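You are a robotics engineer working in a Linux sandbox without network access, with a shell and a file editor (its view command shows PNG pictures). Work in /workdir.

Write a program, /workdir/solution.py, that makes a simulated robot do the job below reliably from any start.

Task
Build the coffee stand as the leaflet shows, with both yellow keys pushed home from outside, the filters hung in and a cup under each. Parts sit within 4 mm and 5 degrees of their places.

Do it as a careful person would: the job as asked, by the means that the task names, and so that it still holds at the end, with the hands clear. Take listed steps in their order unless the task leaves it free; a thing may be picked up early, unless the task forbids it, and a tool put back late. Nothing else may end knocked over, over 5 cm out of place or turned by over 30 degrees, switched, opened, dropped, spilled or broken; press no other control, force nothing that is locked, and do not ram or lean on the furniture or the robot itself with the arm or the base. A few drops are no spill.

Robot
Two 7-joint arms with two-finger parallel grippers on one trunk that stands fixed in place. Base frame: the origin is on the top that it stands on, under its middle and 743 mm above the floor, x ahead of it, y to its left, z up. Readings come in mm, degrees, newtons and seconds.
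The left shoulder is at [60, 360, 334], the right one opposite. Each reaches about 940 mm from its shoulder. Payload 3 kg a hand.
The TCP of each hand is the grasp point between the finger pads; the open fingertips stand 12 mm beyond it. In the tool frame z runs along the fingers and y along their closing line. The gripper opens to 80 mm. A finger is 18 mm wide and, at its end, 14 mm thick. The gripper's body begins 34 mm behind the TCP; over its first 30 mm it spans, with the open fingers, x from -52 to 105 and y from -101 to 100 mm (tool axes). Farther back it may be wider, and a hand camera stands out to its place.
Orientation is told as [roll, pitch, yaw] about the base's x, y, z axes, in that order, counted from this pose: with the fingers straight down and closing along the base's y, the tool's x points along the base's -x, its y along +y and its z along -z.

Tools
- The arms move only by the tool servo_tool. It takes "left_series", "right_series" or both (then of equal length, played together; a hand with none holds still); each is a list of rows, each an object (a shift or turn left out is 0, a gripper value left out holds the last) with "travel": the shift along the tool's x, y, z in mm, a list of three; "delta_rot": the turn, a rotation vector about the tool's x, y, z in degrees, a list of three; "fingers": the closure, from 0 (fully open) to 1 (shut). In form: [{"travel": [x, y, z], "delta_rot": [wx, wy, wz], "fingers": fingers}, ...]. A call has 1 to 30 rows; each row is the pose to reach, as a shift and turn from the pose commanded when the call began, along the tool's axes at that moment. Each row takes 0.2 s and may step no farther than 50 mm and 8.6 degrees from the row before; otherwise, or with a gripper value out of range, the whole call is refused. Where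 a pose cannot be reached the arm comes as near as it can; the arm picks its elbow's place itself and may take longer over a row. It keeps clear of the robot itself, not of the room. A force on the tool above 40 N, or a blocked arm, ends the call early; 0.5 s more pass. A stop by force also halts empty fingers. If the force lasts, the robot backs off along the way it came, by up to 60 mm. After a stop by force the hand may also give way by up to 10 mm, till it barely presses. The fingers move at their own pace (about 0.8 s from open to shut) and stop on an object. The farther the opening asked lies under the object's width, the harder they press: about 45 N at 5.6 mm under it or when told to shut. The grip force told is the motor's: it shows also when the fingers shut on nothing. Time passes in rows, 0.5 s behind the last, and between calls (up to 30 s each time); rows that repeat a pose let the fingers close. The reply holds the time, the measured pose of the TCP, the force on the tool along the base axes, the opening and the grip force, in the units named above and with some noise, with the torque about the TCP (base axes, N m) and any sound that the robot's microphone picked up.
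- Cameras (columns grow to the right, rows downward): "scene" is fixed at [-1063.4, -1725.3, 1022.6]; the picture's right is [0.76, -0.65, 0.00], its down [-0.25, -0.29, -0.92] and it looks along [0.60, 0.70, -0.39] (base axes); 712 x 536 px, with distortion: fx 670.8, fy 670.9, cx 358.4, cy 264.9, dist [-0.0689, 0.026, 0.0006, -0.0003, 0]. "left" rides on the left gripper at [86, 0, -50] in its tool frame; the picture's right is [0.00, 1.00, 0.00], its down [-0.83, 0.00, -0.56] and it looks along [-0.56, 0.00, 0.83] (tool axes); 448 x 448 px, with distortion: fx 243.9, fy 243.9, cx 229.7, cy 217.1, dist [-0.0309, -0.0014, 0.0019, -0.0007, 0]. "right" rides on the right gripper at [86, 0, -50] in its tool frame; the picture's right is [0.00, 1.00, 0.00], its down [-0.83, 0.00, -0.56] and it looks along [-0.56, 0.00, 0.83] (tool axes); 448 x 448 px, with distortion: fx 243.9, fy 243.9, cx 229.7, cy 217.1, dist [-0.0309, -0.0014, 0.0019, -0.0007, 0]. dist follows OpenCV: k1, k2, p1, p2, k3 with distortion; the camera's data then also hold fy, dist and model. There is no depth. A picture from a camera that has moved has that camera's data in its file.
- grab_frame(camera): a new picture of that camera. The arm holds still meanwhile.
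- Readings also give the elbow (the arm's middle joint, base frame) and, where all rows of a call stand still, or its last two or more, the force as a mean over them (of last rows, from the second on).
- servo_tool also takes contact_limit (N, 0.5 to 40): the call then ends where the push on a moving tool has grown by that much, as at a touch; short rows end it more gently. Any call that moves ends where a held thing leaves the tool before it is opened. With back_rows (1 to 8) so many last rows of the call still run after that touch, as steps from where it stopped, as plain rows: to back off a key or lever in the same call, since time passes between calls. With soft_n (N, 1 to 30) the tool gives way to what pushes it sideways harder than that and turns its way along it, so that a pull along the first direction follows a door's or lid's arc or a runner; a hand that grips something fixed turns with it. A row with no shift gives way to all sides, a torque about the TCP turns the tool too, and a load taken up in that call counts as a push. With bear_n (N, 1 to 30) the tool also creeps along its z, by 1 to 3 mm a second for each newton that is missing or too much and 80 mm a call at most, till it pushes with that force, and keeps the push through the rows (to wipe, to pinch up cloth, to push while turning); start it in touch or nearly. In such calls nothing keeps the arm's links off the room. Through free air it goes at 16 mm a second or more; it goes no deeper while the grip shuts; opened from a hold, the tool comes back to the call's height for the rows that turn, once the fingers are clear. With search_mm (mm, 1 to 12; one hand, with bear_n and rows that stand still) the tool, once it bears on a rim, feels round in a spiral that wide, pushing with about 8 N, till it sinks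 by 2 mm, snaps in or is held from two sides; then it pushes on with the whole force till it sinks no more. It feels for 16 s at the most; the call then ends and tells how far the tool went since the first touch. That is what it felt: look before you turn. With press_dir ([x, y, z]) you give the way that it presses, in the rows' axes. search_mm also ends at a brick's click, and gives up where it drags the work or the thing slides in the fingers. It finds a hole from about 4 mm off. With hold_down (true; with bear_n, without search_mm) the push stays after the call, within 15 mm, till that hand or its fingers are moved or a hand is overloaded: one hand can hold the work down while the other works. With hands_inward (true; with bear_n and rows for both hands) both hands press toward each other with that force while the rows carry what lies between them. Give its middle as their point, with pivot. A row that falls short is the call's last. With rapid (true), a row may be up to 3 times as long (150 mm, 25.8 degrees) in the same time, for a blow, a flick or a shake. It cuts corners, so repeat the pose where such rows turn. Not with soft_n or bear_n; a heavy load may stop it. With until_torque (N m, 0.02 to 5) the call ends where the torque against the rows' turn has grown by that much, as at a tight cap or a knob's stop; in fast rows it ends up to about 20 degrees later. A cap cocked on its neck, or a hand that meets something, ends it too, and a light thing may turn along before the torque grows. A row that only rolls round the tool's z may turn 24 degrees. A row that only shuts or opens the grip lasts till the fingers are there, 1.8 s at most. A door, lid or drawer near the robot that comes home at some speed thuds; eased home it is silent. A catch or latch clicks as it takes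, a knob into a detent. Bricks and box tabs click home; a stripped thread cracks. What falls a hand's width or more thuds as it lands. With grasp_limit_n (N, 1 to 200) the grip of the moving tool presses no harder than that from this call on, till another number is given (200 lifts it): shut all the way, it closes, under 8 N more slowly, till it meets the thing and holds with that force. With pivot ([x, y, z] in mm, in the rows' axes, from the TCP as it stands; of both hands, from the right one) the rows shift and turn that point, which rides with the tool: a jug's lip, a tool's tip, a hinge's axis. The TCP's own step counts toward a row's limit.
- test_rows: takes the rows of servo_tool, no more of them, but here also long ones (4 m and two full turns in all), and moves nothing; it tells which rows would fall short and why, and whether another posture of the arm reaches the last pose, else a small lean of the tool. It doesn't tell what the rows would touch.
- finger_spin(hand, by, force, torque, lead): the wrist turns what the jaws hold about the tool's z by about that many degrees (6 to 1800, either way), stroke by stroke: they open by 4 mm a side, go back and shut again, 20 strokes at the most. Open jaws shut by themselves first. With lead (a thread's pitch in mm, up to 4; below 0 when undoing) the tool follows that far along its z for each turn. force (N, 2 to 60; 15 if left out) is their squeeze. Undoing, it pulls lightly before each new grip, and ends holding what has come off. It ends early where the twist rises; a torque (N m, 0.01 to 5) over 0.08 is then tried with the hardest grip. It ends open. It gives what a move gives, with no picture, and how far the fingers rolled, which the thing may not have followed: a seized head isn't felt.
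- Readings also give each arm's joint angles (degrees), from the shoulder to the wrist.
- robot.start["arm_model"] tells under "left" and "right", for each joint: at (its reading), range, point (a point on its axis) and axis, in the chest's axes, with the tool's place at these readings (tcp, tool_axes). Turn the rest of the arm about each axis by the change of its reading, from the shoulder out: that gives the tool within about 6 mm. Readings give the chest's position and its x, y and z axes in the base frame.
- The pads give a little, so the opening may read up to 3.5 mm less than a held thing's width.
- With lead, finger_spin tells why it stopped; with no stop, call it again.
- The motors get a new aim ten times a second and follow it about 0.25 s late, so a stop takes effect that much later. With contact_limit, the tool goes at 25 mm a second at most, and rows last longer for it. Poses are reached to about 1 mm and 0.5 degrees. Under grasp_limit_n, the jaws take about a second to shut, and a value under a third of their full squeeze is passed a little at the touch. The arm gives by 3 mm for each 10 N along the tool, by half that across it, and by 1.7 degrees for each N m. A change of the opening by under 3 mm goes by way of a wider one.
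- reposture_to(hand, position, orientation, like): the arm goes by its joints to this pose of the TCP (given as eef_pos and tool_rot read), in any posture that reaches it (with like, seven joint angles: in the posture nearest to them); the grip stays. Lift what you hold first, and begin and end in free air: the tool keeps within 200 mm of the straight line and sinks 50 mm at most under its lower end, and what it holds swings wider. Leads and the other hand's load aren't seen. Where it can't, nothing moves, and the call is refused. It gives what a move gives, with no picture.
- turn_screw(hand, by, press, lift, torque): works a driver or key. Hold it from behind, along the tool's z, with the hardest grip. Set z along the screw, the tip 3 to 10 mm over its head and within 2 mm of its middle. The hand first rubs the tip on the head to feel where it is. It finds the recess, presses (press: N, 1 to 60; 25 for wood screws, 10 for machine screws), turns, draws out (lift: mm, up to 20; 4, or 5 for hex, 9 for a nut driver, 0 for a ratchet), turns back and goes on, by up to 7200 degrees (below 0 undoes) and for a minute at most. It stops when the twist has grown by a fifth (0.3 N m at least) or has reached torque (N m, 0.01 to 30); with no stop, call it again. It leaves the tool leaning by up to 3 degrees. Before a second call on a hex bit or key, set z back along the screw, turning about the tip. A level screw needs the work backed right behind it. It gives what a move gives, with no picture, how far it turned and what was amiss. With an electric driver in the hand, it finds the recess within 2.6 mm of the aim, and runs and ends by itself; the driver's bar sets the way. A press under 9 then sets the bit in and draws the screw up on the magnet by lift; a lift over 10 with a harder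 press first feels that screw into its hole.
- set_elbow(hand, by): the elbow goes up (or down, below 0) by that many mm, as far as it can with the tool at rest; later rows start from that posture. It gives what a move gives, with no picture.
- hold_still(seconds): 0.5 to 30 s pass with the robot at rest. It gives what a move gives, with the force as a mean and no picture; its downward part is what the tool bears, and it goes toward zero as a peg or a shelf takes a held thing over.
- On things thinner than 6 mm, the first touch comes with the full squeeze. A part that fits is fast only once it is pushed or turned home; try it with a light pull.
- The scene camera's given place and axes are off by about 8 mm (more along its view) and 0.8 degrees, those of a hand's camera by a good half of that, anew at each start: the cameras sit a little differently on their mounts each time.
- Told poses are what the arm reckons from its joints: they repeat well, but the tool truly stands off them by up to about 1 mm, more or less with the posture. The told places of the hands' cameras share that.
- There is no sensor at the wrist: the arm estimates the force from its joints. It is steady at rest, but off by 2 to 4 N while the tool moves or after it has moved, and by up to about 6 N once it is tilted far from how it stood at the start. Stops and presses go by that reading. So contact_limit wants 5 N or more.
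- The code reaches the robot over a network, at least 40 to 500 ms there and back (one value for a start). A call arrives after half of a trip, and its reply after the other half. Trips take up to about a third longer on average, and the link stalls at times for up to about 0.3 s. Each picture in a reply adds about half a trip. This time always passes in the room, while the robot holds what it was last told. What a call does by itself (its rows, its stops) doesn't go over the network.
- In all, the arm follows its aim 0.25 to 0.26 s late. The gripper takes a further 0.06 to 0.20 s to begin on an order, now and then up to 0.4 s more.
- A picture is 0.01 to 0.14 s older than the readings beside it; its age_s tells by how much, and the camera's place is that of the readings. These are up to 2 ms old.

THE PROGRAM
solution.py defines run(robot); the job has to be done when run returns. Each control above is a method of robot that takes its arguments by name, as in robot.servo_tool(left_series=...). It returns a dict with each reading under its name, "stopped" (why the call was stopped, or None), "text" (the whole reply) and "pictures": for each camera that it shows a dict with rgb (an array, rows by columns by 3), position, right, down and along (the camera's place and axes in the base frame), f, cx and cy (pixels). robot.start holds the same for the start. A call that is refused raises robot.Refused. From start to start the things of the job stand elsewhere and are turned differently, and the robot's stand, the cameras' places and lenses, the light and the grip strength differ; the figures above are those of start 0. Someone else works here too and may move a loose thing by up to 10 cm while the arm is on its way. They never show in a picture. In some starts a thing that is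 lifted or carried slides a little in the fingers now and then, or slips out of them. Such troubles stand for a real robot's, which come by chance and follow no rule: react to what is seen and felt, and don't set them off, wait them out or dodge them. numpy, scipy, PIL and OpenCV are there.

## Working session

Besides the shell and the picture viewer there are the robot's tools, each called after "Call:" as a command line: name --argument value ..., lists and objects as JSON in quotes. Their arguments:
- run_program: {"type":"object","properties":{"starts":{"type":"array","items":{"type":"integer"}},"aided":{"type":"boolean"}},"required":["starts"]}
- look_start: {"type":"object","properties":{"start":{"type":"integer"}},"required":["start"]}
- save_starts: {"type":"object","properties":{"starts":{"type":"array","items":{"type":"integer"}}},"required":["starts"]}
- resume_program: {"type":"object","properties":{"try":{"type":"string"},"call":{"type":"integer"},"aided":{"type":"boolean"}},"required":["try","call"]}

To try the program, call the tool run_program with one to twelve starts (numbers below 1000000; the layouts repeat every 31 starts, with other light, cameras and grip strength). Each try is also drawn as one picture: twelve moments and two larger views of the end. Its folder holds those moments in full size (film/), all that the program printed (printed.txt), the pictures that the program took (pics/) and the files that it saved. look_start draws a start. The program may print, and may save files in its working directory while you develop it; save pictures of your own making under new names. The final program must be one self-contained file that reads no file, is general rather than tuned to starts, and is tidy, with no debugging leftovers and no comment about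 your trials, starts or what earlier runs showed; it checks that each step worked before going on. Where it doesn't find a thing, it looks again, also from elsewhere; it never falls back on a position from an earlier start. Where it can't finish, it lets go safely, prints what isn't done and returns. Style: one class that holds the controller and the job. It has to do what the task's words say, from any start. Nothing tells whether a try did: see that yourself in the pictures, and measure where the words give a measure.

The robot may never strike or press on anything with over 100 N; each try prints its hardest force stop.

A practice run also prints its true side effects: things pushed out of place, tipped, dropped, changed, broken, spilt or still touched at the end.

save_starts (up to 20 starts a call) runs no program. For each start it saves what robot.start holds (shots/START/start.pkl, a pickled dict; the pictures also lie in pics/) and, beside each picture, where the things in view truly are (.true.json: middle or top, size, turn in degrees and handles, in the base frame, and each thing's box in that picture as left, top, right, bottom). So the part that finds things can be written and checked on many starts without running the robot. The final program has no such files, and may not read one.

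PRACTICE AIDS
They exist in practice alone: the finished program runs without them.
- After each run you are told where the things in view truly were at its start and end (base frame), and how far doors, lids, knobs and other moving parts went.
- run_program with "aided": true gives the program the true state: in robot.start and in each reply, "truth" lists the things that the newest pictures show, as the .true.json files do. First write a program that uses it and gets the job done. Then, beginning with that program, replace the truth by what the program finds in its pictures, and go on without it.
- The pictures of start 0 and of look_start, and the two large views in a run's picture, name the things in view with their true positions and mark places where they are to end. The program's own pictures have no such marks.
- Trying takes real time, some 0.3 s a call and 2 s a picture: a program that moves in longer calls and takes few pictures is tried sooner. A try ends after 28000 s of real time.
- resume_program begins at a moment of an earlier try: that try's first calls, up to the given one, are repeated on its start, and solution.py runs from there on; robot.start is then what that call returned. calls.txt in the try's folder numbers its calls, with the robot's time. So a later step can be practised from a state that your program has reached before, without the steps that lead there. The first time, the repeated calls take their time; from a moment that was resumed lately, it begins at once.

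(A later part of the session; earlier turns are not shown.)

```bash
cd /workdir; cat src/20_class.py src/50_arm.py
```

```text
HANDS = ('left', 'right')
MOUNT = pose((86, 0, -50), Rotation.from_matrix(
    [[0, -0.8268, -0.5625], [1, 0, 0], [0, -0.5625, 0.8268]]).as_matrix())   # a hand's camera
FLAT = np.array([1.0, 1, 0, 0, 0, 1])               # how a thing on a level top is free to move
HELD = np.array([1, 0.04, 1, 0.03, 1, 0.03])        # and how one between the pads is
SLID = np.array([1, 0.04, 0.3, 0.005, 0.008, 0.005])    # or one that is too small to show its turn
GRIPPED = np.array([1, 0.3, 1, 1, 1, 0.3])          # or one that is held by a round bar
FIRM = np.array([0.03, 0.03, 0, 0, 0, 0.004])       # and the stand, whose place is well known
FREE = np.ones(6)
REST = np.radians([0, 0, 0, 120, 0, 60, -20])       # the posture that the arms are drawn to
PARKED = np.radians([-85, -28, 0, 128, 0, 80, -20])  # an arm that waits, turned outward
EASE = np.array([0.3, 0.6, 1.0, 0.3, 0.7, 0.5, 0.1])  # how strongly each joint is drawn to it
POSTURE_SEEDS = np.radians([[0, 0, 0, 120, 0, 60, 50], [0, 0, 0, 120, 0, 60, -140],
                            [-45, 20, 60, 120, -60, 70, -45], [45, 20, -60, 120, 60, 70, -45],
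                            [70, 45, -80, 150, 90, 60, -45], [-90, 65, 85, 150, -58, 90, -140],     # for places near by
                            [0, 0, 0, 150, -145, 10, 50], [0, 0, 0, 150, 145, 10, -140]])
SWUNG_SEEDS = np.radians([[s * out, lean, -s * 1.1 * out, 115, s * out, 70, roll]
                          for s in SIDES for out, lean in ((30, 40), (55, 65)) for roll in (50, -140)])
HOVER = 90.0                                        # from this far the hand comes in to a grasp
LOWERING = [HOVER * UP, 25 * UP]                    # the way on which a thing is put on the table
AROUND = [(0, 0)] + [carry(turn('z', way), (far, 0, 0))[:2]     # the places at which an opening is felt for
                     for far, first in ((2.2, 0), (3.9, 30), (4.5, 0)) for way in range(first, 360, 60)]
ASIDE = dict(key=3, cup=3, filter=3, board=3.5, upright=4, rack=6)   # the cost of putting a thing aside
BRIEF, FAIR, THOROUGH = 25, 70, 400                 # how many grasps are weighed for a move
DETOUR = 3.0                                        # the cost of one more move
ASKEW = (180, 160, 200, 140, 220, 25, -25, 45, -45)    # turns at which a filter may hang for a while
STEPS = ('base', 'upright', 'cup', 'board', 'key', 'filter')        # the leaflet's order
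TABLE = ((-50, 850), (-830, 560))                   # the spans of x and y in which things are sought
SURVEY = [('left', (330, 60, 450), 24, 0), ('left', (330, -30, 400), 15, 70),    # the camera's place, pitch and yaw
          ('left', (330, 300, 450), 24, 0), ('left', (300, 220, 400), 0, -80),
          ('right', (330, -170, 450), 24, 0), ('right', (300, -250, 420), 10, -80),
          ('right', (330, -430, 450), 24, 0), ('right', (400, -430, 420), 0, 0),
          ('right', (300, -380, 400), 0, 80), ('right', (480, -620, 450), 34, 0),
          ('right', (330, -660, 450), 24, 0), ('right', (150, -660, 450), 28, -70)]


def looks(count, colour, least, top=0, rest=0, band=15, yaws=(0,), freedom=FLAT, mark=None, held=0.7):
    """How a kind of thing is found: by its colour at height `top`, lying with its origin at `rest`.

    At `least` that share of its edges has to show, and as a rule the share `held` shows in the hand.
    Its `mark` is the colour that tells it from others.
    """
    return Record(count=count, colour=colour, least=least, top=top, rest=rest, band=band, yaws=yaws,
                  freedom=freedom, mark=mark or colour, held=held)


LOOKS = dict(base=looks(1, 'wood', 0.4, 30, yaws=range(0, 180, 3)),
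             board=looks(1, 'wood', 0.4, 14, yaws=range(0, 180, 3)),
             rack=looks(1, 'tan', 0.3, 100, yaws=range(0, 180, 4)),
             leaflet=looks(1, 'white', 0.4, 3, band=25, yaws=range(0, 180, 3)),
             cup=looks(2, 'white', 0.45, 57, band=10),
             upright=looks(2, 'wood', 0.4, 14, rest=7, yaws=range(0, 180, 4), mark='paint', held=0.82),
             filter=looks(2, 'green', 0.55, freedom=FREE, held=0.5),
             key=looks(2, 'yellow', 0.55, held=0.65))
ALIKE = dict(cup=('cup', 'leaflet'), key=('key', 'upright'), upright=('upright',),
             board=('base', 'upright'))             # the things whose colour may be taken for a kind's own
LEVELS = (0, 14, SEAT_Z, BASE_TOP, 100, BOARD_TOP)  # the heights of the tops that a thing may lie on


def ways_to_lay(thing):
    """A cup or key that has fallen over is turned most of the way up, and does the rest by itself.

    One that is upside down gets there by way of its side. Where there is no room for that, it is only shifted.
    """
    ways, up = LYING[thing.kind], thing.pose[2, :3]
    if thing.kind not in ('cup', 'key') or up[2] > 0.7:
        return ways if thing.kind == 'filter' else ways[:1]
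    aims = [pose(rotation=way.pose[:3, :3]) for way in (ways[:1] if up[2] > -0.5 else ways[1:-1])]
    turned = [lying(thing.kind, aim @ twist(np.r_[0, 0, 0, 0.35 * unit(np.cross(up, aim[2, :3]))]), aim) for aim in aims]
    return turned + [lying(thing.kind, pose(rotation=thing.pose[:3, :3]), cost=1)]


def merit(thing):
    """How much of the views a fitted thing explains: its matched edge points, less those that aren't.

    Upside down, which is rare, it counts less.
    """
    return (thing.match * (thing.seen + 15) - 0.35 * thing.seen) * (0.8 if thing.pose[2, 2] < -0.7 else 1)


def plain(thing):
    """Whether a fitted thing is beyond doubt."""
    return thing.match > LOOKS[thing.kind].least + 0.2


def toll(thing):
    """The cost of putting a thing aside; it grows each time."""
    return ASIDE[thing.kind] * (1 + thing.shifts)


Setback = RuntimeError      # a step went wrong, and has to be tried anew


class CoffeeStand:
    """The controller for both arms, and the job."""
    chatty = False  #DEV
    def note(self, *a): pass  #DEV
    def checkpoint(self): pass  #DEV

    def __init__(self, robot):
        self.robot = robot
        self.state = robot.start
        self.things = [part('trunk', np.eye(4))]
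        self.mount = {hand: MOUNT for hand in HANDS}
        self.table_tint = {}
        self.arms = {hand: self.arm_model(hand) for hand in HANDS}
        self.held = {hand: None for hand in HANDS}
        self.grip = {}                  # how far each hand was open when it took hold
        self.failures = []              # the grasps that went wrong
        self.sited = False              # whether the base's site is chosen
        self.reviews = 0
        self.top = np.zeros((0, 2))     # points well within the table's top
        self.site = None                # where the base is still to go
        self.rack_home = None           # where the rack is to go back to
        self.front = np.array([-1.0, -0.01, 0])
        self.chance = np.random.default_rng(0)


    # ------------------------------------------------------------- the arms' reach and room

    def arm_model(self, hand):
        model = self.state['arm_model'][hand]
        chest = pose(self.state['chest position'], np.transpose(self.state['chest axes']))
        axes = unit(np.array(model['axis']) @ chest[:3, :3].T)
        tool = chest @ pose(model['tcp'], Rotation.from_matrix(np.transpose(model['tool_axes'])).as_matrix())
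        limits = np.radians(model['range']).T
        limits[1, 3] -= np.radians(2)       # folded farther, the arm is too near to itself
        return Record(at=np.radians(model['at']), limits=limits, tool=tool, axes=axes,
                      points=carry(chest, model['point']), cross=np.cross(np.eye(3), axes[:, None]), dead_ends=[])

    def joints(self, hand):
        return np.radians(self.state[hand + '_joint angles'])

    def forward(self, hand, angles):
        """For each row of joint angles: the tool's pose, and each joint's place and axis."""
        arm, angles = self.arms[hand], np.atleast_2d(angles)
        spin, origin, points, axes = np.tile(np.eye(3), (len(angles), 1, 1)), 0, [], []
        for change, point, axis, cross in zip((angles - arm.at).T[..., None, None], arm.points, arm.axes, arm.cross):
            points.append(spin @ point + origin)
            axes.append(spin @ axis)
            spin = spin @ (np.eye(3) + np.sin(change) * cross + (1 - np.cos(change)) * (cross @ cross))
            origin = points[-1] - spin @ point
        tools = np.tile(np.eye(4), (len(angles), 1, 1))
        tools[:, :3, :3], tools[:, :3, 3] = spin @ arm.tool[:3, :3], spin @ arm.tool[:3, 3] + origin
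        return tools, np.stack(points, 1), np.stack(axes, 1)

    def solve(self, hand, targets, angles, pull=0.15, rounds=45):
        """Joint angles for the targets, sought from the given ones, and which targets they reach."""
        low, high = self.arms[hand].limits + np.radians([[4], [-4]])
        for remaining in range(rounds, 0, -1):
            tools, points, axes = self.forward(hand, angles)
            spin = Rotation.from_matrix(targets[:, :3, :3] @ tools[:, :3, :3].transpose(0, 2, 1)).as_rotvec()
            error = np.c_[(targets - tools)[:, :3, 3] / 300, spin][..., None]
            columns = np.concatenate([np.cross(axes, tools[:, None, :3, 3] - points) / 300, axes], 2)
            rows = columns.transpose(0, 2, 1)
            away = np.maximum(low + 0.4 - angles, 0) - np.maximum(angles - high + 0.4, 0)
            drift = (pull * (remaining > 6) * ((REST - angles) * EASE + 4 * away))[..., None]
            step = (drift + columns @ np.linalg.solve(rows @ columns + 1e-3 * np.eye(6), error - rows @ drift))[..., 0]
            angles = np.clip(angles + step / np.maximum(np.abs(step).max(1, keepdims=True) / 0.4, 1), low, high)
        return angles, np.linalg.norm(error, axis=(1, 2)) < 0.002

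    def strain(self, hand, angles):
        """How awkward postures are: far from rest, near the joints' ends, stretched out, or not reached before."""
        low, high = self.arms[hand].limits
        room = np.minimum(angles - low, high - angles)
        return ((EASE * (angles - REST) ** 2).sum(-1) / 4 + 2 * (ramp(room, 0.4, 0) ** 2).sum(-1)
                + 3 * ramp(angles[..., 3], 0.95, 0.45)
                + sum(6 * ramp(np.abs(angles - end)[..., :6].max(-1), 0.7, 0.35) for end in self.arms[hand].dead_ends))

    def postures(self, hand, targets, before=None, swung=False):
        """For each target a few ways to reach it, the easiest first, and how awkward each is.

        Where the postures that come `before` are given, turning the wrist over from them counts as awkward.
        With `swung`, there are also ways with the elbow far out to a side.
        """
        targets, shoulder = np.array(targets), self.arms[hand].points[0]
        seeds = np.r_[POSTURE_SEEDS, SWUNG_SEEDS] if swung else POSTURE_SEEDS
        angles = np.tile(seeds, (len(targets), 1, 1))
        x, y, _ = (targets[:, :3, 3] - 150 * targets[:, :3, 2] - shoulder).T
        angles[..., 0] += self.arms[hand].axes[0, 2] * np.arctan2(y, x)[:, None]
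        tried = np.hypot(x, y)[:, None] < np.where(seeds[:, 3] > REST[3], 340, 960)
        costs, (rows, columns) = np.full(tried.shape, np.inf), tried.nonzero()
        if tried.any():
            angles[tried], reached = self.solve(hand, targets[rows], angles[tried], 0.15 * (columns[:, None] < len(POSTURE_SEEDS)))
            costs[tried] = np.where(reached, self.strain(hand, angles[tried]), np.inf)
        if before is not None:
            costs += 4 * (np.abs(angles[..., 4] - np.array(before)[:, None, 4]) > 2.2)
        order = np.argsort(costs, axis=1)
        return np.take_along_axis(angles, order[..., None], 1), np.take_along_axis(costs, order, 1)

    def arm_balls(self, hand, angles):
        """For each posture: the tool's pose, and balls (x, y, z, radius) that cover the arm."""
        tools, points, axes = self.forward(hand, angles)
        shoulder, upper, elbow, wrist = (points[:, i] for i in (1, 2, 3, 4))
        lower = elbow + (wrist - elbow) - axes[:, 4] * ((wrist - elbow) * axes[:, 4]).sum(1, keepdims=True)
        balls = [(shoulder + s * 60 * axes[:, 1], 68) for s in SIDES]
        balls += [(shoulder + t * (upper - shoulder), 64) for t in (0.3, 0.5, 0.7, 0.9)]
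        balls += [(elbow + s * 50 * axes[:, 3], 66) for s in SIDES]
        balls += [(lower + t * (wrist - lower), 60) for t in (0.1, 0.3, 0.45)]
        inward = axes[:, 5] * (-1 if hand == 'left' else 1)     # the forearm passes on this side of the wrist
        balls += [(lower + t * (wrist - lower) + 75 * inward, 42) for t in (0.55, 0.7, 0.85)]
        balls += [(wrist + d * inward, 57) for d in (-20, 30, 78)]
        return tools, np.stack([np.c_[centre, np.full(len(centre), radius)] for centre, radius in balls], 1)

    def whole_arm(self, hand, angles):
        """Balls that cover an arm with its hand in one posture."""
        tools, balls = self.arm_balls(hand, angles)
        cover = np.array([(0, -65, -65, 60), (0, 0, -65, 60), (0, 65, -65, 60), (90, 0, -70, 35), (0, 0, -10, 55),
                          (-25, 25, -140, 65), (0, 0, -200, 55), (0, 0, -255, 50)])
        return np.r_[balls[0], np.c_[carry(tools[0], cover[:, :3]), cover[:, 3]]]

    @staticmethod
    def room(balls, things, reach=40, floor=0):
        """For each row of balls, the least gap between them and the things or the table."""
        points, radii = balls[..., :3].reshape(-1, 3), balls[..., 3].ravel()
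        gaps = np.minimum(distance_to(things, points, radii + reach), points[:, 2] - floor) - radii
        return gaps.reshape(len(balls), -1).min(1)

    @staticmethod
    def spread(poses, balls):
        """The balls of a body, once for each of its poses."""
        poses = np.array(poses)
        points = balls[:, :3] @ poses[:, :3, :3].transpose(0, 2, 1) + poses[:, None, :3, 3]
        radii = balls[:, 3] if balls.shape[1] > 3 else np.zeros(len(balls))
        return np.concatenate([points, np.broadcast_to(radii[:, None], (*points.shape[:2], 1))], 2)

    def arm_room(self, hand, angles, things, other=None):
        """For each posture, the least gap between the arm and the things, the robot or the table."""
        tools, balls = self.arm_balls(hand, angles)
        partner = HANDS[hand == 'left']
        other = self.whole_arm(partner, self.joints(partner) if other is None else other)
        outer = np.concatenate([balls[:, 8:], self.spread(tools, hand_balls(80)[::12])], 1)

        def gaps(first, second):
            apart = np.linalg.norm(first[:, :, None, :3] - second[:, None, :, :3], axis=3)
            return (apart - first[:, :, None, 3] - second[:, None, :, 3]).min((1, 2))
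        return np.min([self.room(balls[:, 6:], things), gaps(np.concatenate([balls, outer], 1), other[None]) - 40,
                       gaps(outer[:, 6:], balls[:, :5]) - 5, self.room(outer, self.all('trunk'), 60, -100) - 22], axis=0)

    def path_room(self, hand, start, end, opening):
        """The room along a turn of the joints, evenly, from one posture to another."""
        angles = np.linspace(start, end, int(np.abs(end - start).max() / 0.035) + 2)
        tools, held = self.forward(hand, angles)[0], self.held[hand]
        things = self.besides(held)
        rooms = [self.arm_room(hand, angles, things), self.room(self.spread(tools, hand_balls(opening)), things)]
        if held:
            load = self.spread(tools @ held.in_hand, load_points(held.kind))
            upper = self.arm_balls(hand, angles)[1][:, :8]
            apart = np.linalg.norm(load[:, ::7, None, :3] - upper[:, None, :, :3], axis=3) - upper[:, None, :, 3]
            rooms += [self.room(load, things), apart.min((1, 2))]
        return np.min(rooms, axis=0), tools[:, :3, 3]

    def route(self, hand, start, goal, opening, margin, climb=750, roundabout=False):
        """Postures that lead from one to another with a margin of room and a limited climb, or None."""
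        ends = [self.path_room(hand, q, q, opening) for q in (start, goal)]
        ceiling = min(max(place[0, 2] for _, place in ends) + climb, 750)
        low, high = self.arms[hand].limits + [[0.12], [-0.12]]

        def clear(first, second):
            rooms, places = self.path_room(hand, first, second, opening)
            needs = [room[0] - 2 + 0.12 * np.linalg.norm(places - place[0], axis=1) for room, place in ends]
            return (rooms >= np.minimum(np.min(needs, axis=0), margin)).all() and places[:, 2].max() < ceiling

        def sprout(angles, attempt):
            if attempt < 8 or self.chance.random() < 0.4:
                offset = (0, 0, (70, 140, 220, 320)[attempt // 2]) if attempt < 8 else self.chance.normal((0, 0, 90), 80)
                target = moved(self.forward(hand, angles)[0][0], offset)
                target[2, 3] = min(target[2, 3], ceiling - 20)
                return self.solve(hand, target[None], angles[None], pull=0.05, rounds=12)[0][0]
            aloft = start + self.chance.random(7) * (goal - start) + self.chance.normal(0, 0.35, 7)
            aloft[[1, 3]] = self.chance.normal((-0.2, 1.7), 0.3)
            return angles + self.chance.uniform(0.2, 1) * (aloft - angles)

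        def shortened(way):
            farthest = next(i for i in range(len(way) - 1, 0, -1) if i == 1 or clear(way[0], way[i]))
            return [way[farthest]] + (shortened(way[farthest:]) if farthest < len(way) - 1 else [])

        if not roundabout and clear(start, goal):
            return [goal]
        trees = ([[start]], [[goal]])
        for attempt in range(8 * roundabout, 300 if climb > 300 else 120):
            growing, facing = trees[attempt % 2], trees[1 - attempt % 2]
            branch = growing[0 if attempt < 8 else self.chance.integers(len(growing))]
            tip = np.clip(sprout(branch[-1], attempt), low, high)
            if clear(branch[-1], tip):
                growing.append(branch + [tip])
                for other in sorted(facing, key=lambda way: np.linalg.norm((way[-1] - tip)[:6]))[:3]:
                    if clear(tip, other[-1]):
                        way = (growing[-1] + other[::-1])[::1 if attempt % 2 == 0 else -1]
                        return way[1:] if roundabout else shortened(way)
        return None
```

```bash
cd /workdir; cat src/60_plan.py
```

```text
    # ------------------------------------------------------------------- planning a move

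    def hand_room(self, tools, opening, things, floor=0):
        """The room that the hand has at each pose; a coarse look first spares most of the work."""
        balls = hand_balls(opening)
        rooms = self.room(self.spread(tools, balls[::9]), things, 36, floor)
        close = np.flatnonzero((rooms > 0) & (rooms < 35))
        if len(close):
            rooms[close] = self.room(self.spread(np.array(tools)[close], balls), things, 15, floor)
        return np.minimum(rooms, 15)

    def stroke_room(self, tools, ways, opening, things, floor=0, shares=(0, 0.15, 0.35, 0.65, 1)):
        """The hand's least room on the straight ways that lead to the poses from the given offsets."""
        tools, rooms = np.array(tools), np.full(len(tools), 15.0)
        for share in shares:
            alive = np.flatnonzero(rooms > 0)
            if len(alive):
                poses = tools[alive]
                poses[:, :3, 3] += share * np.broadcast_to(ways, (len(tools), 3))[alive]
                rooms[alive] = np.minimum(rooms[alive], self.hand_room(poses, opening, things, floor))
        return rooms

    @staticmethod
    def sweep_room(points, way, things):
        """The least gap between the things and points that are moved along a way of offsets."""
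        steps = resample([(0, 0, 0), *way], 8)[0]
        return distance_to(things, (points + steps[:, None]).reshape(-1, 3), 12).min()

    def way_out(self, thing, others, movable, up):
        """The way on which a thing comes free, and the things that would be lifted with it."""
        points = points_of(thing)
        if thing.kind == 'key' and thing.pose[2, 3] > SHOULDER_Z:
            return [-36 * thing.pose[:3, 0], -36 * thing.pose[:3, 0] + up / 2], []
        if thing.kind != 'filter':
            return [up / 9, up], [t for t in movable if self.sweep_room(points, [up], [t]) < (3 if t.kind == 'filter' else -1)]
        asides = [up / 9] + [carry(turn('z', yaw), step) for step in ((20, 0, 25), (45, 0, 4)) for yaw in range(0, 360, 30)]
        ways = [[aside, aside * [1, 1, 0] + 1.2 * up] for aside in asides]
        rooms = [min(self.sweep_room(points[::2], way, others), 1.5) - 0.03 * np.hypot(*way[0][:2]) for way in ways]
        return ways[np.argmax(rooms)], []

    def open_grasps(self, thing, grasps, others, movable, way):
        """The grasps that the hand can come in to, each with a cost and the things that are in its way."""
        found = []
        near = [t for t in others if distance_to([t], points_of(thing)[::5], 260).min() < 260]
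        for opening, group in itertools.groupby(sorted(grasps, key=lambda g: g.opening), lambda g: g.opening):
            group = list(group)
            tools = np.array([thing.pose @ g.pose for g in group])
            costs = np.where(self.stroke_room(tools, -HOVER * tools[:, :3, 2], opening, [thing]) > 0.4, 0, np.inf)
            blockers = [[] for _ in group]
            for other in near:
                alive = np.flatnonzero(costs < np.inf)
                if not len(alive):
                    break
                rooms = self.stroke_room(tools[alive], -HOVER * tools[alive, :3, 2], opening, [other], -99)
                for offset in way:
                    shares = np.linspace(0, 1, int(np.linalg.norm(offset) / 30) + 2)[1:]
                    rooms = np.minimum(rooms, self.stroke_room(tools[alive], offset, opening, [other], -99, shares))
                blocked = rooms < (4 if other.kind == 'filter' else 1)
                costs[alive] += np.where(blocked, toll(other) if other in movable else np.inf, 1.5 * ramp(rooms, 12, 1))
                for i in alive[blocked]:
                    blockers[i].append(other)
            found += [Record(grasp=g, cost=g.cost + c, blockers=b) for g, c, b in zip(group, costs, blockers) if c < np.inf]
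        return sorted(found, key=lambda option: option.cost)

    def stroke(self, hand, postures, costs, tools, things, swing=0.9):
        """The first posture from which the arm follows a row of tool poses with ease, at its first pose."""
        low, high = self.arms[hand].limits
        for angles in postures[costs < np.inf]:
            found, reached = self.solve(hand, np.array(tools), np.tile(angles, (len(tools), 1)), pull=0, rounds=12)
            if (reached.all() and np.abs(found - angles).max() < swing and np.minimum(found - low, high - found).min() > 0.1
                    and self.arm_room(hand, found, things, PARKED).min() > 6):
                return found[0]
        return None

    def pickups(self, thing, grasps, others, movable, way, effort=FAIR):
        """The ways in which either arm can come to a thing and take it along a way, the best first."""
        grasps = [g for g in grasps if (thing.pose @ g.pose)[2, 2] < (-0.55 if effort < THOROUGH else 0)]
        options = self.open_grasps(thing, grasps, others, movable, way)
        spare = self.chance.permutation(np.arange(15, len(options)))[:effort]
        options = options[:15] + [options[i] for i in spare]
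        found = []
        for hand in HANDS if options else ():
            tools = [thing.pose @ option.grasp.pose for option in options]
            for option, tool, postures, costs in zip(options, tools, *self.postures(hand, tools, swung=effort == THOROUGH)):
                if costs[0] < np.inf:
                    stay = [t for t in others if t not in option.blockers]
                    row = [tool @ shift(z=-HOVER), tool, *(moved(tool, w) for w in way)]
                    found.append(Record(thing=thing, hand=hand, grasp=option.grasp, blockers=option.blockers, way=way,
                                        cost=option.cost + costs[0] + self.doubt(hand, thing, option.grasp),
                                        taking=functools.cache(functools.partial(self.stroke, hand, postures, costs, row, stay))))
        return sorted(found, key=lambda pickup: pickup.cost)

    def doubt(self, hand, thing, chosen):
        """A cost for ways that are like those that went wrong before."""
        return sum(0.4 + 1.5 * (gap(chosen.pose, frame)[1] < 20)
                   for other, kind, frame in self.failures if (other, kind) == (hand, thing.kind))

    def liftings(self, thing, others, movable=(), effort=FAIR):
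        """The pickups that bring a thing clear of all around it: straight up or, at an arm's foot, outward."""
        out = min(((self.middle(thing) - arm.points[0]) * [1, 1, 0] for arm in self.arms.values()), key=np.linalg.norm)
        for up in (HOVER * UP, 70 * unit(out) + 55 * UP):
            way, burdens = self.way_out(thing, others, movable, up)
            found = self.pickups(thing, GRASPS[thing.kind](thing.pose[2, :3]), [t for t in others if t not in burdens],
                                 movable, way, effort)
            if np.linalg.norm(out) > 270 or any(pickup.taking() is not None for pickup in found):
                break
        for pickup in found:
            pickup.blockers = burdens + pickup.blockers
            pickup.cost += sum(map(toll, burdens))
        return found

    def moves(self, pickups, goals, others):
        """Yields the ways to set a thing down at one of the goals after one of the pickups, the best first."""
        pairs = [(pickup.cost + goal.cost + 0.5 * (1 + tool[2, 2]), pickup, goal, tool)
                 for goal in goals for pickup in pickups
                 if (tool := goal.pose @ pickup.grasp.pose)[2, 2] < 0.3 and (pickup.grasp.seats or goal.place is None)]
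        pairs = (pair for pair in sorted(pairs, key=lambda pair: pair[0]) if pair[1].taking() is not None
                 and self.hand_room([pair[3]], pair[1].grasp.opening, others, -3)[0] > 0.5)
        for _ in range(12):
            batch, options = list(itertools.islice(pairs, 50)), []
            for hand in HANDS:
                own = [pair for pair in batch if pair[1].hand == hand]
                if own:
                    options += zip(own, *self.postures(hand, [pair[3] for pair in own], [pair[1].taking() for pair in own]))
            for (cost, pickup, goal, tool), postures, costs in sorted(options, key=lambda o: o[0][0] + o[2][0]):
                ways = [*goal.way, -HOVER * tool[:3, 2]]
                if costs[0] == np.inf or self.stroke_room([tool] * len(ways), ways, pickup.grasp.opening, others, -3).min() < 0.5:
                    continue
                setting = self.stroke(pickup.hand, postures, costs, [moved(tool, w) for w in ways] + [tool], others)
                if setting is not None:
                    yield Record(**{**vars(pickup), 'cost': cost + costs[0]}, goal=goal, setting=setting)

    def all(self, kind):
        return [thing for thing in self.things if thing.kind == kind]

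    def stand(self):
        """The base's pose, turned so that its y axis points to the front, where the handles go."""
        base = self.all('base')[0].pose if self.site is None else self.site
        return base if base[:3, 1] @ self.front > 0 else base @ turn('z', 180)

    def seats(self, kind, side, turns=None):
        """Where a thing of a kind may sit in the stand, on one side of its middle."""
        up, out = np.array([0, 0, 1.0]), side * self.stand()[:3, 0]
        if kind == 'upright':
            places = [shift(side * MORTISE_X, 0, BASE_TOP - TENON) @ turn('yz', -90, yaw) for yaw in (0, 180)]
            way = [70 * up, (TENON + 12) * up]
        elif kind == 'board':
            places, way = [shift(z=SHOULDER_Z) @ turn('z', yaw) for yaw in (0, 180)], [85 * up, 50 * up]
        elif kind == 'key':
            places = [turn('z', 90 - 90 * side) @ shift(MORTISE_X + 7, 0, BOARD_TOP) @ turn('z', 180)]
            way = [42 * out + 50 * up, 42 * out + 3 * up]
        else:
            places = [shift(side * SEAT_X, 0, SEAT_Z if kind == 'cup' else BOARD_TOP) @ turn('z', 90 + yaw)
                      for yaw in turns or [0]]
            way = [70 * up, 15 * up] if kind == 'cup' else [125 * up, 60 * up]
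        return [spot(self.stand() @ place, way, place=place, side=side, final=not turns) for place in places]

    def free_seats(self, thing, turns=None):
        """The seats that no other thing of its kind fills; those next to one that is still loose cost more."""
        fellows = [other for other in self.all(thing.kind) if other is not thing]
        taken = [other.seat.side for other in fellows if other.seat]
        seats = [seat for side in sides_of(thing.kind) if side not in taken for seat in self.seats(thing.kind, side, turns)]
        for seat in seats if thing.kind == 'upright' else ():
            seat.cost += 2 * ramp(distance_to(list(filter(self.loose, fellows)), seat.pose[None, :3, 3], 300)[0], 300, 100)
        return seats

    def homes(self):
        """The goals for the rack when it goes back: its own place, or very near it."""
        home = self.all('rack')[0].pose if self.rack_home is None else self.rack_home
        others = [t for t in self.things if t.kind != 'rack' and not self.loose(t)]
        offsets = [(0, 0, 0)] + [carry(turn('z', way), (far, 0, 0)) for far in (16, 34) for way in range(0, 360, 60)]
        homes = [spot(moved(home, offset) @ turn('z', yaw), LOWERING, np.linalg.norm(offset) / 10 + abs(yaw) / 8, final=True)
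                 for offset in offsets for yaw in (0, -14, 14)]
        return [goal for goal in homes if distance_to(others, points_of(part('rack', goal.pose)), 5).min() > 3]

    def built(self, kinds):
        """The stand's parts of these kinds, as they will sit."""
        return [part(kind, self.stand() if kind == 'base' else self.seats(kind, side)[0].pose)
                for kind in kinds for side in sides_of(kind)]

    @staticmethod
    def loose(thing):
        return thing.kind in ASIDE and thing.seat is None

    def chart_table(self, views):
        """Notes which points lie well within the table's top; returns nooks where a thing may lie unnoticed."""
        xs, ys = (np.arange(low - 100, high + 100, 20) for low, high in TABLE)
        points = lattice(xs, ys, [0])
        bare, seen = np.zeros(len(points)), np.zeros(len(points))
        for view in views:
            shown = self.in_sight(view, points, self.things)
            bare[shown] += self.sample(self.colour(view, 'plain'), self.project(view, points[shown]))
            seen += shown
        nearest, robot = distance_to(self.found(), points, 300), distance_to(self.all('trunk'), points, 90)
        top = (((bare > 0.7 * seen) | (nearest < 60) | (robot < 90)) & (nearest < 300)).reshape(len(xs), -1).astype(np.uint8)
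        if not len(self.top):
            self.top = points[cv2.erode(top, np.ones((7, 7)), borderValue=0).ravel() > 0, :2]
        within = cv2.erode(cv2.morphologyEx(top, cv2.MORPH_CLOSE, np.ones((7, 7))), np.ones((5, 5)), borderValue=0)
        doubt = np.exp(-bare / 2) * (nearest > 4) * (robot > 10) * (points[:, 0] > 40)
        doubt, nooks = cv2.GaussianBlur(within * doubt.reshape(top.shape), (0, 0), 1.5).ravel(), []
        for _ in range(4):
            nooks.append(points[np.argmax(doubt)] + 20 * UP)
            doubt[np.linalg.norm(points - nooks[-1], axis=1) < 180] = 0
        return nooks

    def off_top(self, points):
        """How far each point lies beside the inner part of the table's top, once that is known."""
        return np.linalg.norm(points[:, None, :2] - self.top, axis=2).min(1) if len(self.top) else np.zeros(len(points))

    def rests(self, thing, clear_of, count):
        """Places on the table, as goals, where a thing is in nobody's way and easy to take up again."""
        kind, ways, tries = thing.kind, ways_to_lay(thing), 20000
        reserved = self.built(STEPS[:1]) + ([part('rack', self.rack_home)] if self.rack_home is not None and kind != 'rack' else [])
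        if self.site is not None:
            reserved.append(part('base', blend(self.all('base')[0].pose, self.site, 0.5)))
        places = self.top[self.chance.integers(len(self.top), size=tries)] + self.chance.uniform(-8, 8, (tries, 2))
        lyings, yaws = self.chance.integers(len(ways), size=tries), self.chance.uniform(0, 360, tries)
        if kind in ('rack', 'board'):       # as a rule, a small shift makes room enough
            places[::3] = self.chance.normal(self.middle(thing)[:2], 120, places[::3].shape)
            yaws[::3] = self.chance.normal(heading(thing.pose), 20, yaws[::3].shape)
        frames = np.tile(np.eye(4), (tries, 1, 1))
        frames[:, :3, :3], frames[:, :2, 3] = Rotation.from_rotvec(np.outer(yaws, UP), degrees=True).as_matrix(), places
        afters = frames @ np.array([way.after for way in ways])[lyings]
        points = self.spread(afters, load_points(kind)[::len(load_points(kind)) // 64])[..., :3]
        cells = np.round((points[..., :2] - self.top[0]) / 20) @ [1000, 1]
        fits = np.flatnonzero(np.isin(cells, np.round((self.top - self.top[0]) / 20) @ [1000, 1]).all(1))
        needs = [(self.besides(thing), 45 if kind == 'filter' else 22), (reserved, 45)]
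        needs += [([other], min(20 + 15 * thing.shifts, 50) + 85 * (other.kind != 'stroke')) for other in clear_of]
        for step, (things, need) in itertools.product((8, 1), needs):
            probes = points[fits[:tries if step > 1 else 1500], ::step]
            fits = fits[:len(probes)][(distance_to(things, probes.reshape(-1, 3), need + 1) > need).reshape(probes.shape[:2]).all(1)]
        crowding = self.all('rack') if kind != 'rack' and any(map(self.loose, self.all('upright'))) else []
        crowding += self.all('leaflet') if kind in ('cup', 'key', 'filter') else []
        gaps, spare, leeway = (distance_to(things, points[fits].reshape(-1, 3), 230).reshape(-1, points.shape[1]).min(1)
                               for things in (self.besides(thing), reserved, crowding))
        outward = places[fits, None] - [arm.points[0, :2] for arm in self.arms.values()]
        reach = np.linalg.norm(outward, axis=2)
        costs = (ramp(gaps, 110, 20) + ramp(spare, 130, 45) + ramp(leeway, 230, 130) + ramp(reach.min(1), 560, 720)
                 + np.linalg.norm(places[fits] - self.middle(thing)[:2], axis=1) / (200 if kind == 'rack' else 700))
        ranks = costs + 2 * ramp(reach.min(1), 360, 220) + ramp(reach.max(1), 700, 900) * (kind != 'rack')
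        if kind == 'upright':       # it is stood up most easily when its head points away from an arm
            ranks += 2 * ramp(((unit(outward) * afters[fits, None, :2, 0]).sum(2) * (np.abs(reach - 500) < 180)).max(1), 0.9, 0.3)
        if kind == 'rack':          # it is safest when it can stay just over the table, and is hardly turned
            for i in np.argsort(ranks)[:150]:
                skims = gap(thing.pose, afters[fits[i]])[1] < 60 and not self.swept(thing, afters[fits[i]])
                ranks[i], costs[i] = ranks[i] - 4 * skims, costs[i] - 4 * skims
            costs += 4
        best = np.argsort(ranks + self.chance.uniform(0, 0.7, len(fits)))[:count]
        return [spot(frames[i] @ ways[lyings[i]].pose, LOWERING, cost + ways[lyings[i]].cost, after=afters[i])
                for i, cost in zip(fits[best], costs[best])]

    def later_world(self, thing):
        """The other things as they will be when a thing's turn has come."""
        earlier = STEPS[:(*STEPS, 'rack').index(thing.kind)]
        return [t for t in self.besides(thing) if t.kind not in earlier] + self.built(earlier)

    def onward(self, thing, rest):
        """What it will cost to bring a thing from a rest to its place, when its turn has come."""
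        others = self.later_world(thing)
        pickups = self.liftings(part(thing.kind, rest.after), others, effort=BRIEF)
        seats = self.homes() if thing.kind == 'rack' else [s for s in self.free_seats(thing) if rest.side in (None, s.side)]
        move = next(self.moves(pickups, seats, others), None)
        if move:
            return min(move.cost, 15)
        if thing.kind == 'filter' and rest.place is None and (move := next(self.moves(pickups, self.free_seats(thing, ASKEW), others), None)):
            return min(move.cost + DETOUR, 15)
        return 15 if any(pickup.taking() is not None for pickup in pickups) else 25

    def detour(self, thing, pickups, rests):
        """The best move to one of the rests, counting the way on from there."""
        best, tried = None, []
        for move in self.moves(pickups, rests, self.besides(thing)):
            if move.goal not in tried:
                tried.append(move.goal)
                onward = self.onward(thing, move.goal)
                move.cost += DETOUR + onward
                best = move if best is None or move.cost < best.cost else best
                if len(tried) > 14 or (len(tried) > 2 and best.cost < move.cost - onward + 7):
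                    break
        return best

    def move_aside(self, thing, pickups, keep=()):
        """The best move to a rest on the table; where the handiest rests don't serve, many more are weighed."""
        best = None
        for count in (45, 600) if any(pickup.taking() is not None for pickup in pickups) else ():
            move = self.detour(thing, pickups, self.rests(thing, keep, count))
            best = min(filter(None, (best, move)), key=lambda m: m.cost, default=None)
            if best and best.cost < pickups[0].cost + DETOUR + 15:
                break
        return best

    def best_move(self, thing, pickups, goals, keep):
        """The cheapest move to one of the goals, straight or by way of a rest; with no goals, to a rest."""
        move = next(self.moves(pickups, goals, self.besides(thing)), None)
        if move is None and goals and thing.kind == 'filter' and thing.seat is None:
            move = self.detour(thing, pickups, self.free_seats(thing, ASKEW))
        if move is None or (move.cost > pickups[0].cost + 6 and thing.kind != 'filter'):
            move = min(filter(None, (move, self.move_aside(thing, pickups, keep))), key=lambda m: m.cost, default=None)
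        return move

    def next_move(self, thing, goals=(), keep=()):
        """The next move toward bringing a thing to one of the goals, or else out of the way of `keep`."""
        others = self.besides(thing)
        movable = [t for t in others if self.loose(t) and t not in keep]
        for effort in (FAIR, THOROUGH):
            pickups = self.liftings(thing, others, movable, effort)
            while move := pickups and self.best_move(thing, pickups, goals, keep):
                if not move.blockers:
                    return move
                blocker = min(move.blockers, key=lambda t: t.kind != 'filter')
                strokes = [part('stroke', moved(thing.pose @ move.grasp.pose, offset)) for offset in (0, move.way[-1])]
                if first := self.next_move(blocker, (), [*keep, thing, *strokes]):
                    return Record(**{**vars(first), 'cost': move.cost})
                movable.remove(blocker)
                pickups = [pickup for pickup in pickups if blocker not in pickup.blockers]
        return None

    def choose_site(self):
        """A pose for the base at which both its ends are in easy reach; None if it may stay."""
        base = self.all('base')[0]
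        fixed = [t for t in self.besides(base) if not self.loose(t)]
        shoulders = np.array([arm.points[0, :2] for arm in self.arms.values()])
        square = np.clip(-heading(base.pose) % 180 - 90, -24, 24)
        options = []
        for x, y, spin in lattice(np.arange(-120, 260, 12), np.arange(-180, 260, 12), (0, square / 2, square)):
            site = moved(base.pose, (x, y, 0)) @ turn('z', spin)
            reach = np.linalg.norm(carry(site, [(s * 186, 0, 0) for s in SIDES])[:, None, :2] - shoulders, axis=2)
            cramp = 12 * ramp(reach.min(), 305, 250) + 6 * ramp(reach.max(), 780, 900) + abs(square - spin) / 20
            options.append((cramp + np.hypot(x, y) / 150 + bool(x or y or spin), site))
        best, least = None, np.inf
        for cost, site in sorted(options, key=lambda option: option[0])[:400]:
            if cost < least:
                cost += 12 * ramp(distance_to(fixed, carry(site, BASE_RIM), 200).min(), 125, 45)
                cost += sum(ASIDE.get(t.kind, np.inf) for t in self.swept(base, site)) / 2
                best, least = (site, cost) if cost < least else (best, least)
        return best if best is not None and max(gap(best, base.pose)) > 1 else None

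    def swept(self, thing, placed):
        """The things that the base or the rack would hit on a straight way over the table to a pose."""
        body = BASE_RIM if thing.kind == 'base' else load_points(thing.kind)[::3]
        shares = np.linspace(0, 1, int(max(gap(thing.pose, placed)) / 10) + 2)
        points = np.vstack([carry(blend(thing.pose, placed, share), body) for share in shares])
        return [t for t in self.besides(thing)
                if distance_to([t], points, 12).min() < min(distance_to([t], points[:len(body)], 12).min() - 1, 8)]

    def may_skim(self, move):
        """Whether the held rack can be kept just over the table all the way to its goal."""
        hand, thing, others = move.hand, move.thing, self.besides(move.thing)
        tools = [self.bring(hand, blend(thing.pose, move.goal.pose, share)) for share in np.linspace(0, 1, 12)]
        return (not self.swept(thing, move.goal.pose) and self.hand_room(tools, move.grasp.opening, others).min() > 3
                and self.stroke(hand, self.joints(hand)[None], np.zeros(1), tools, others, 1.4) is not None)

    def hemmed_in(self, thing):
        """Whether the parts that come before a thing will make it hard to take from where it lies."""
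        later = self.later_world(thing)
        stand = [t for t in later if t not in self.things]
        if distance_to(stand, points_of(thing), 150).min() > 140:
            return False
        costs = [next((p.cost for p in self.liftings(thing, things, [t for t in self.things if self.loose(t)], BRIEF)
                       if p.grasp.seats and p.taking() is not None), np.inf)
                 for things in (later, [t for t in later if t not in stand])]
        return costs[0] >= costs[1] + 2
```

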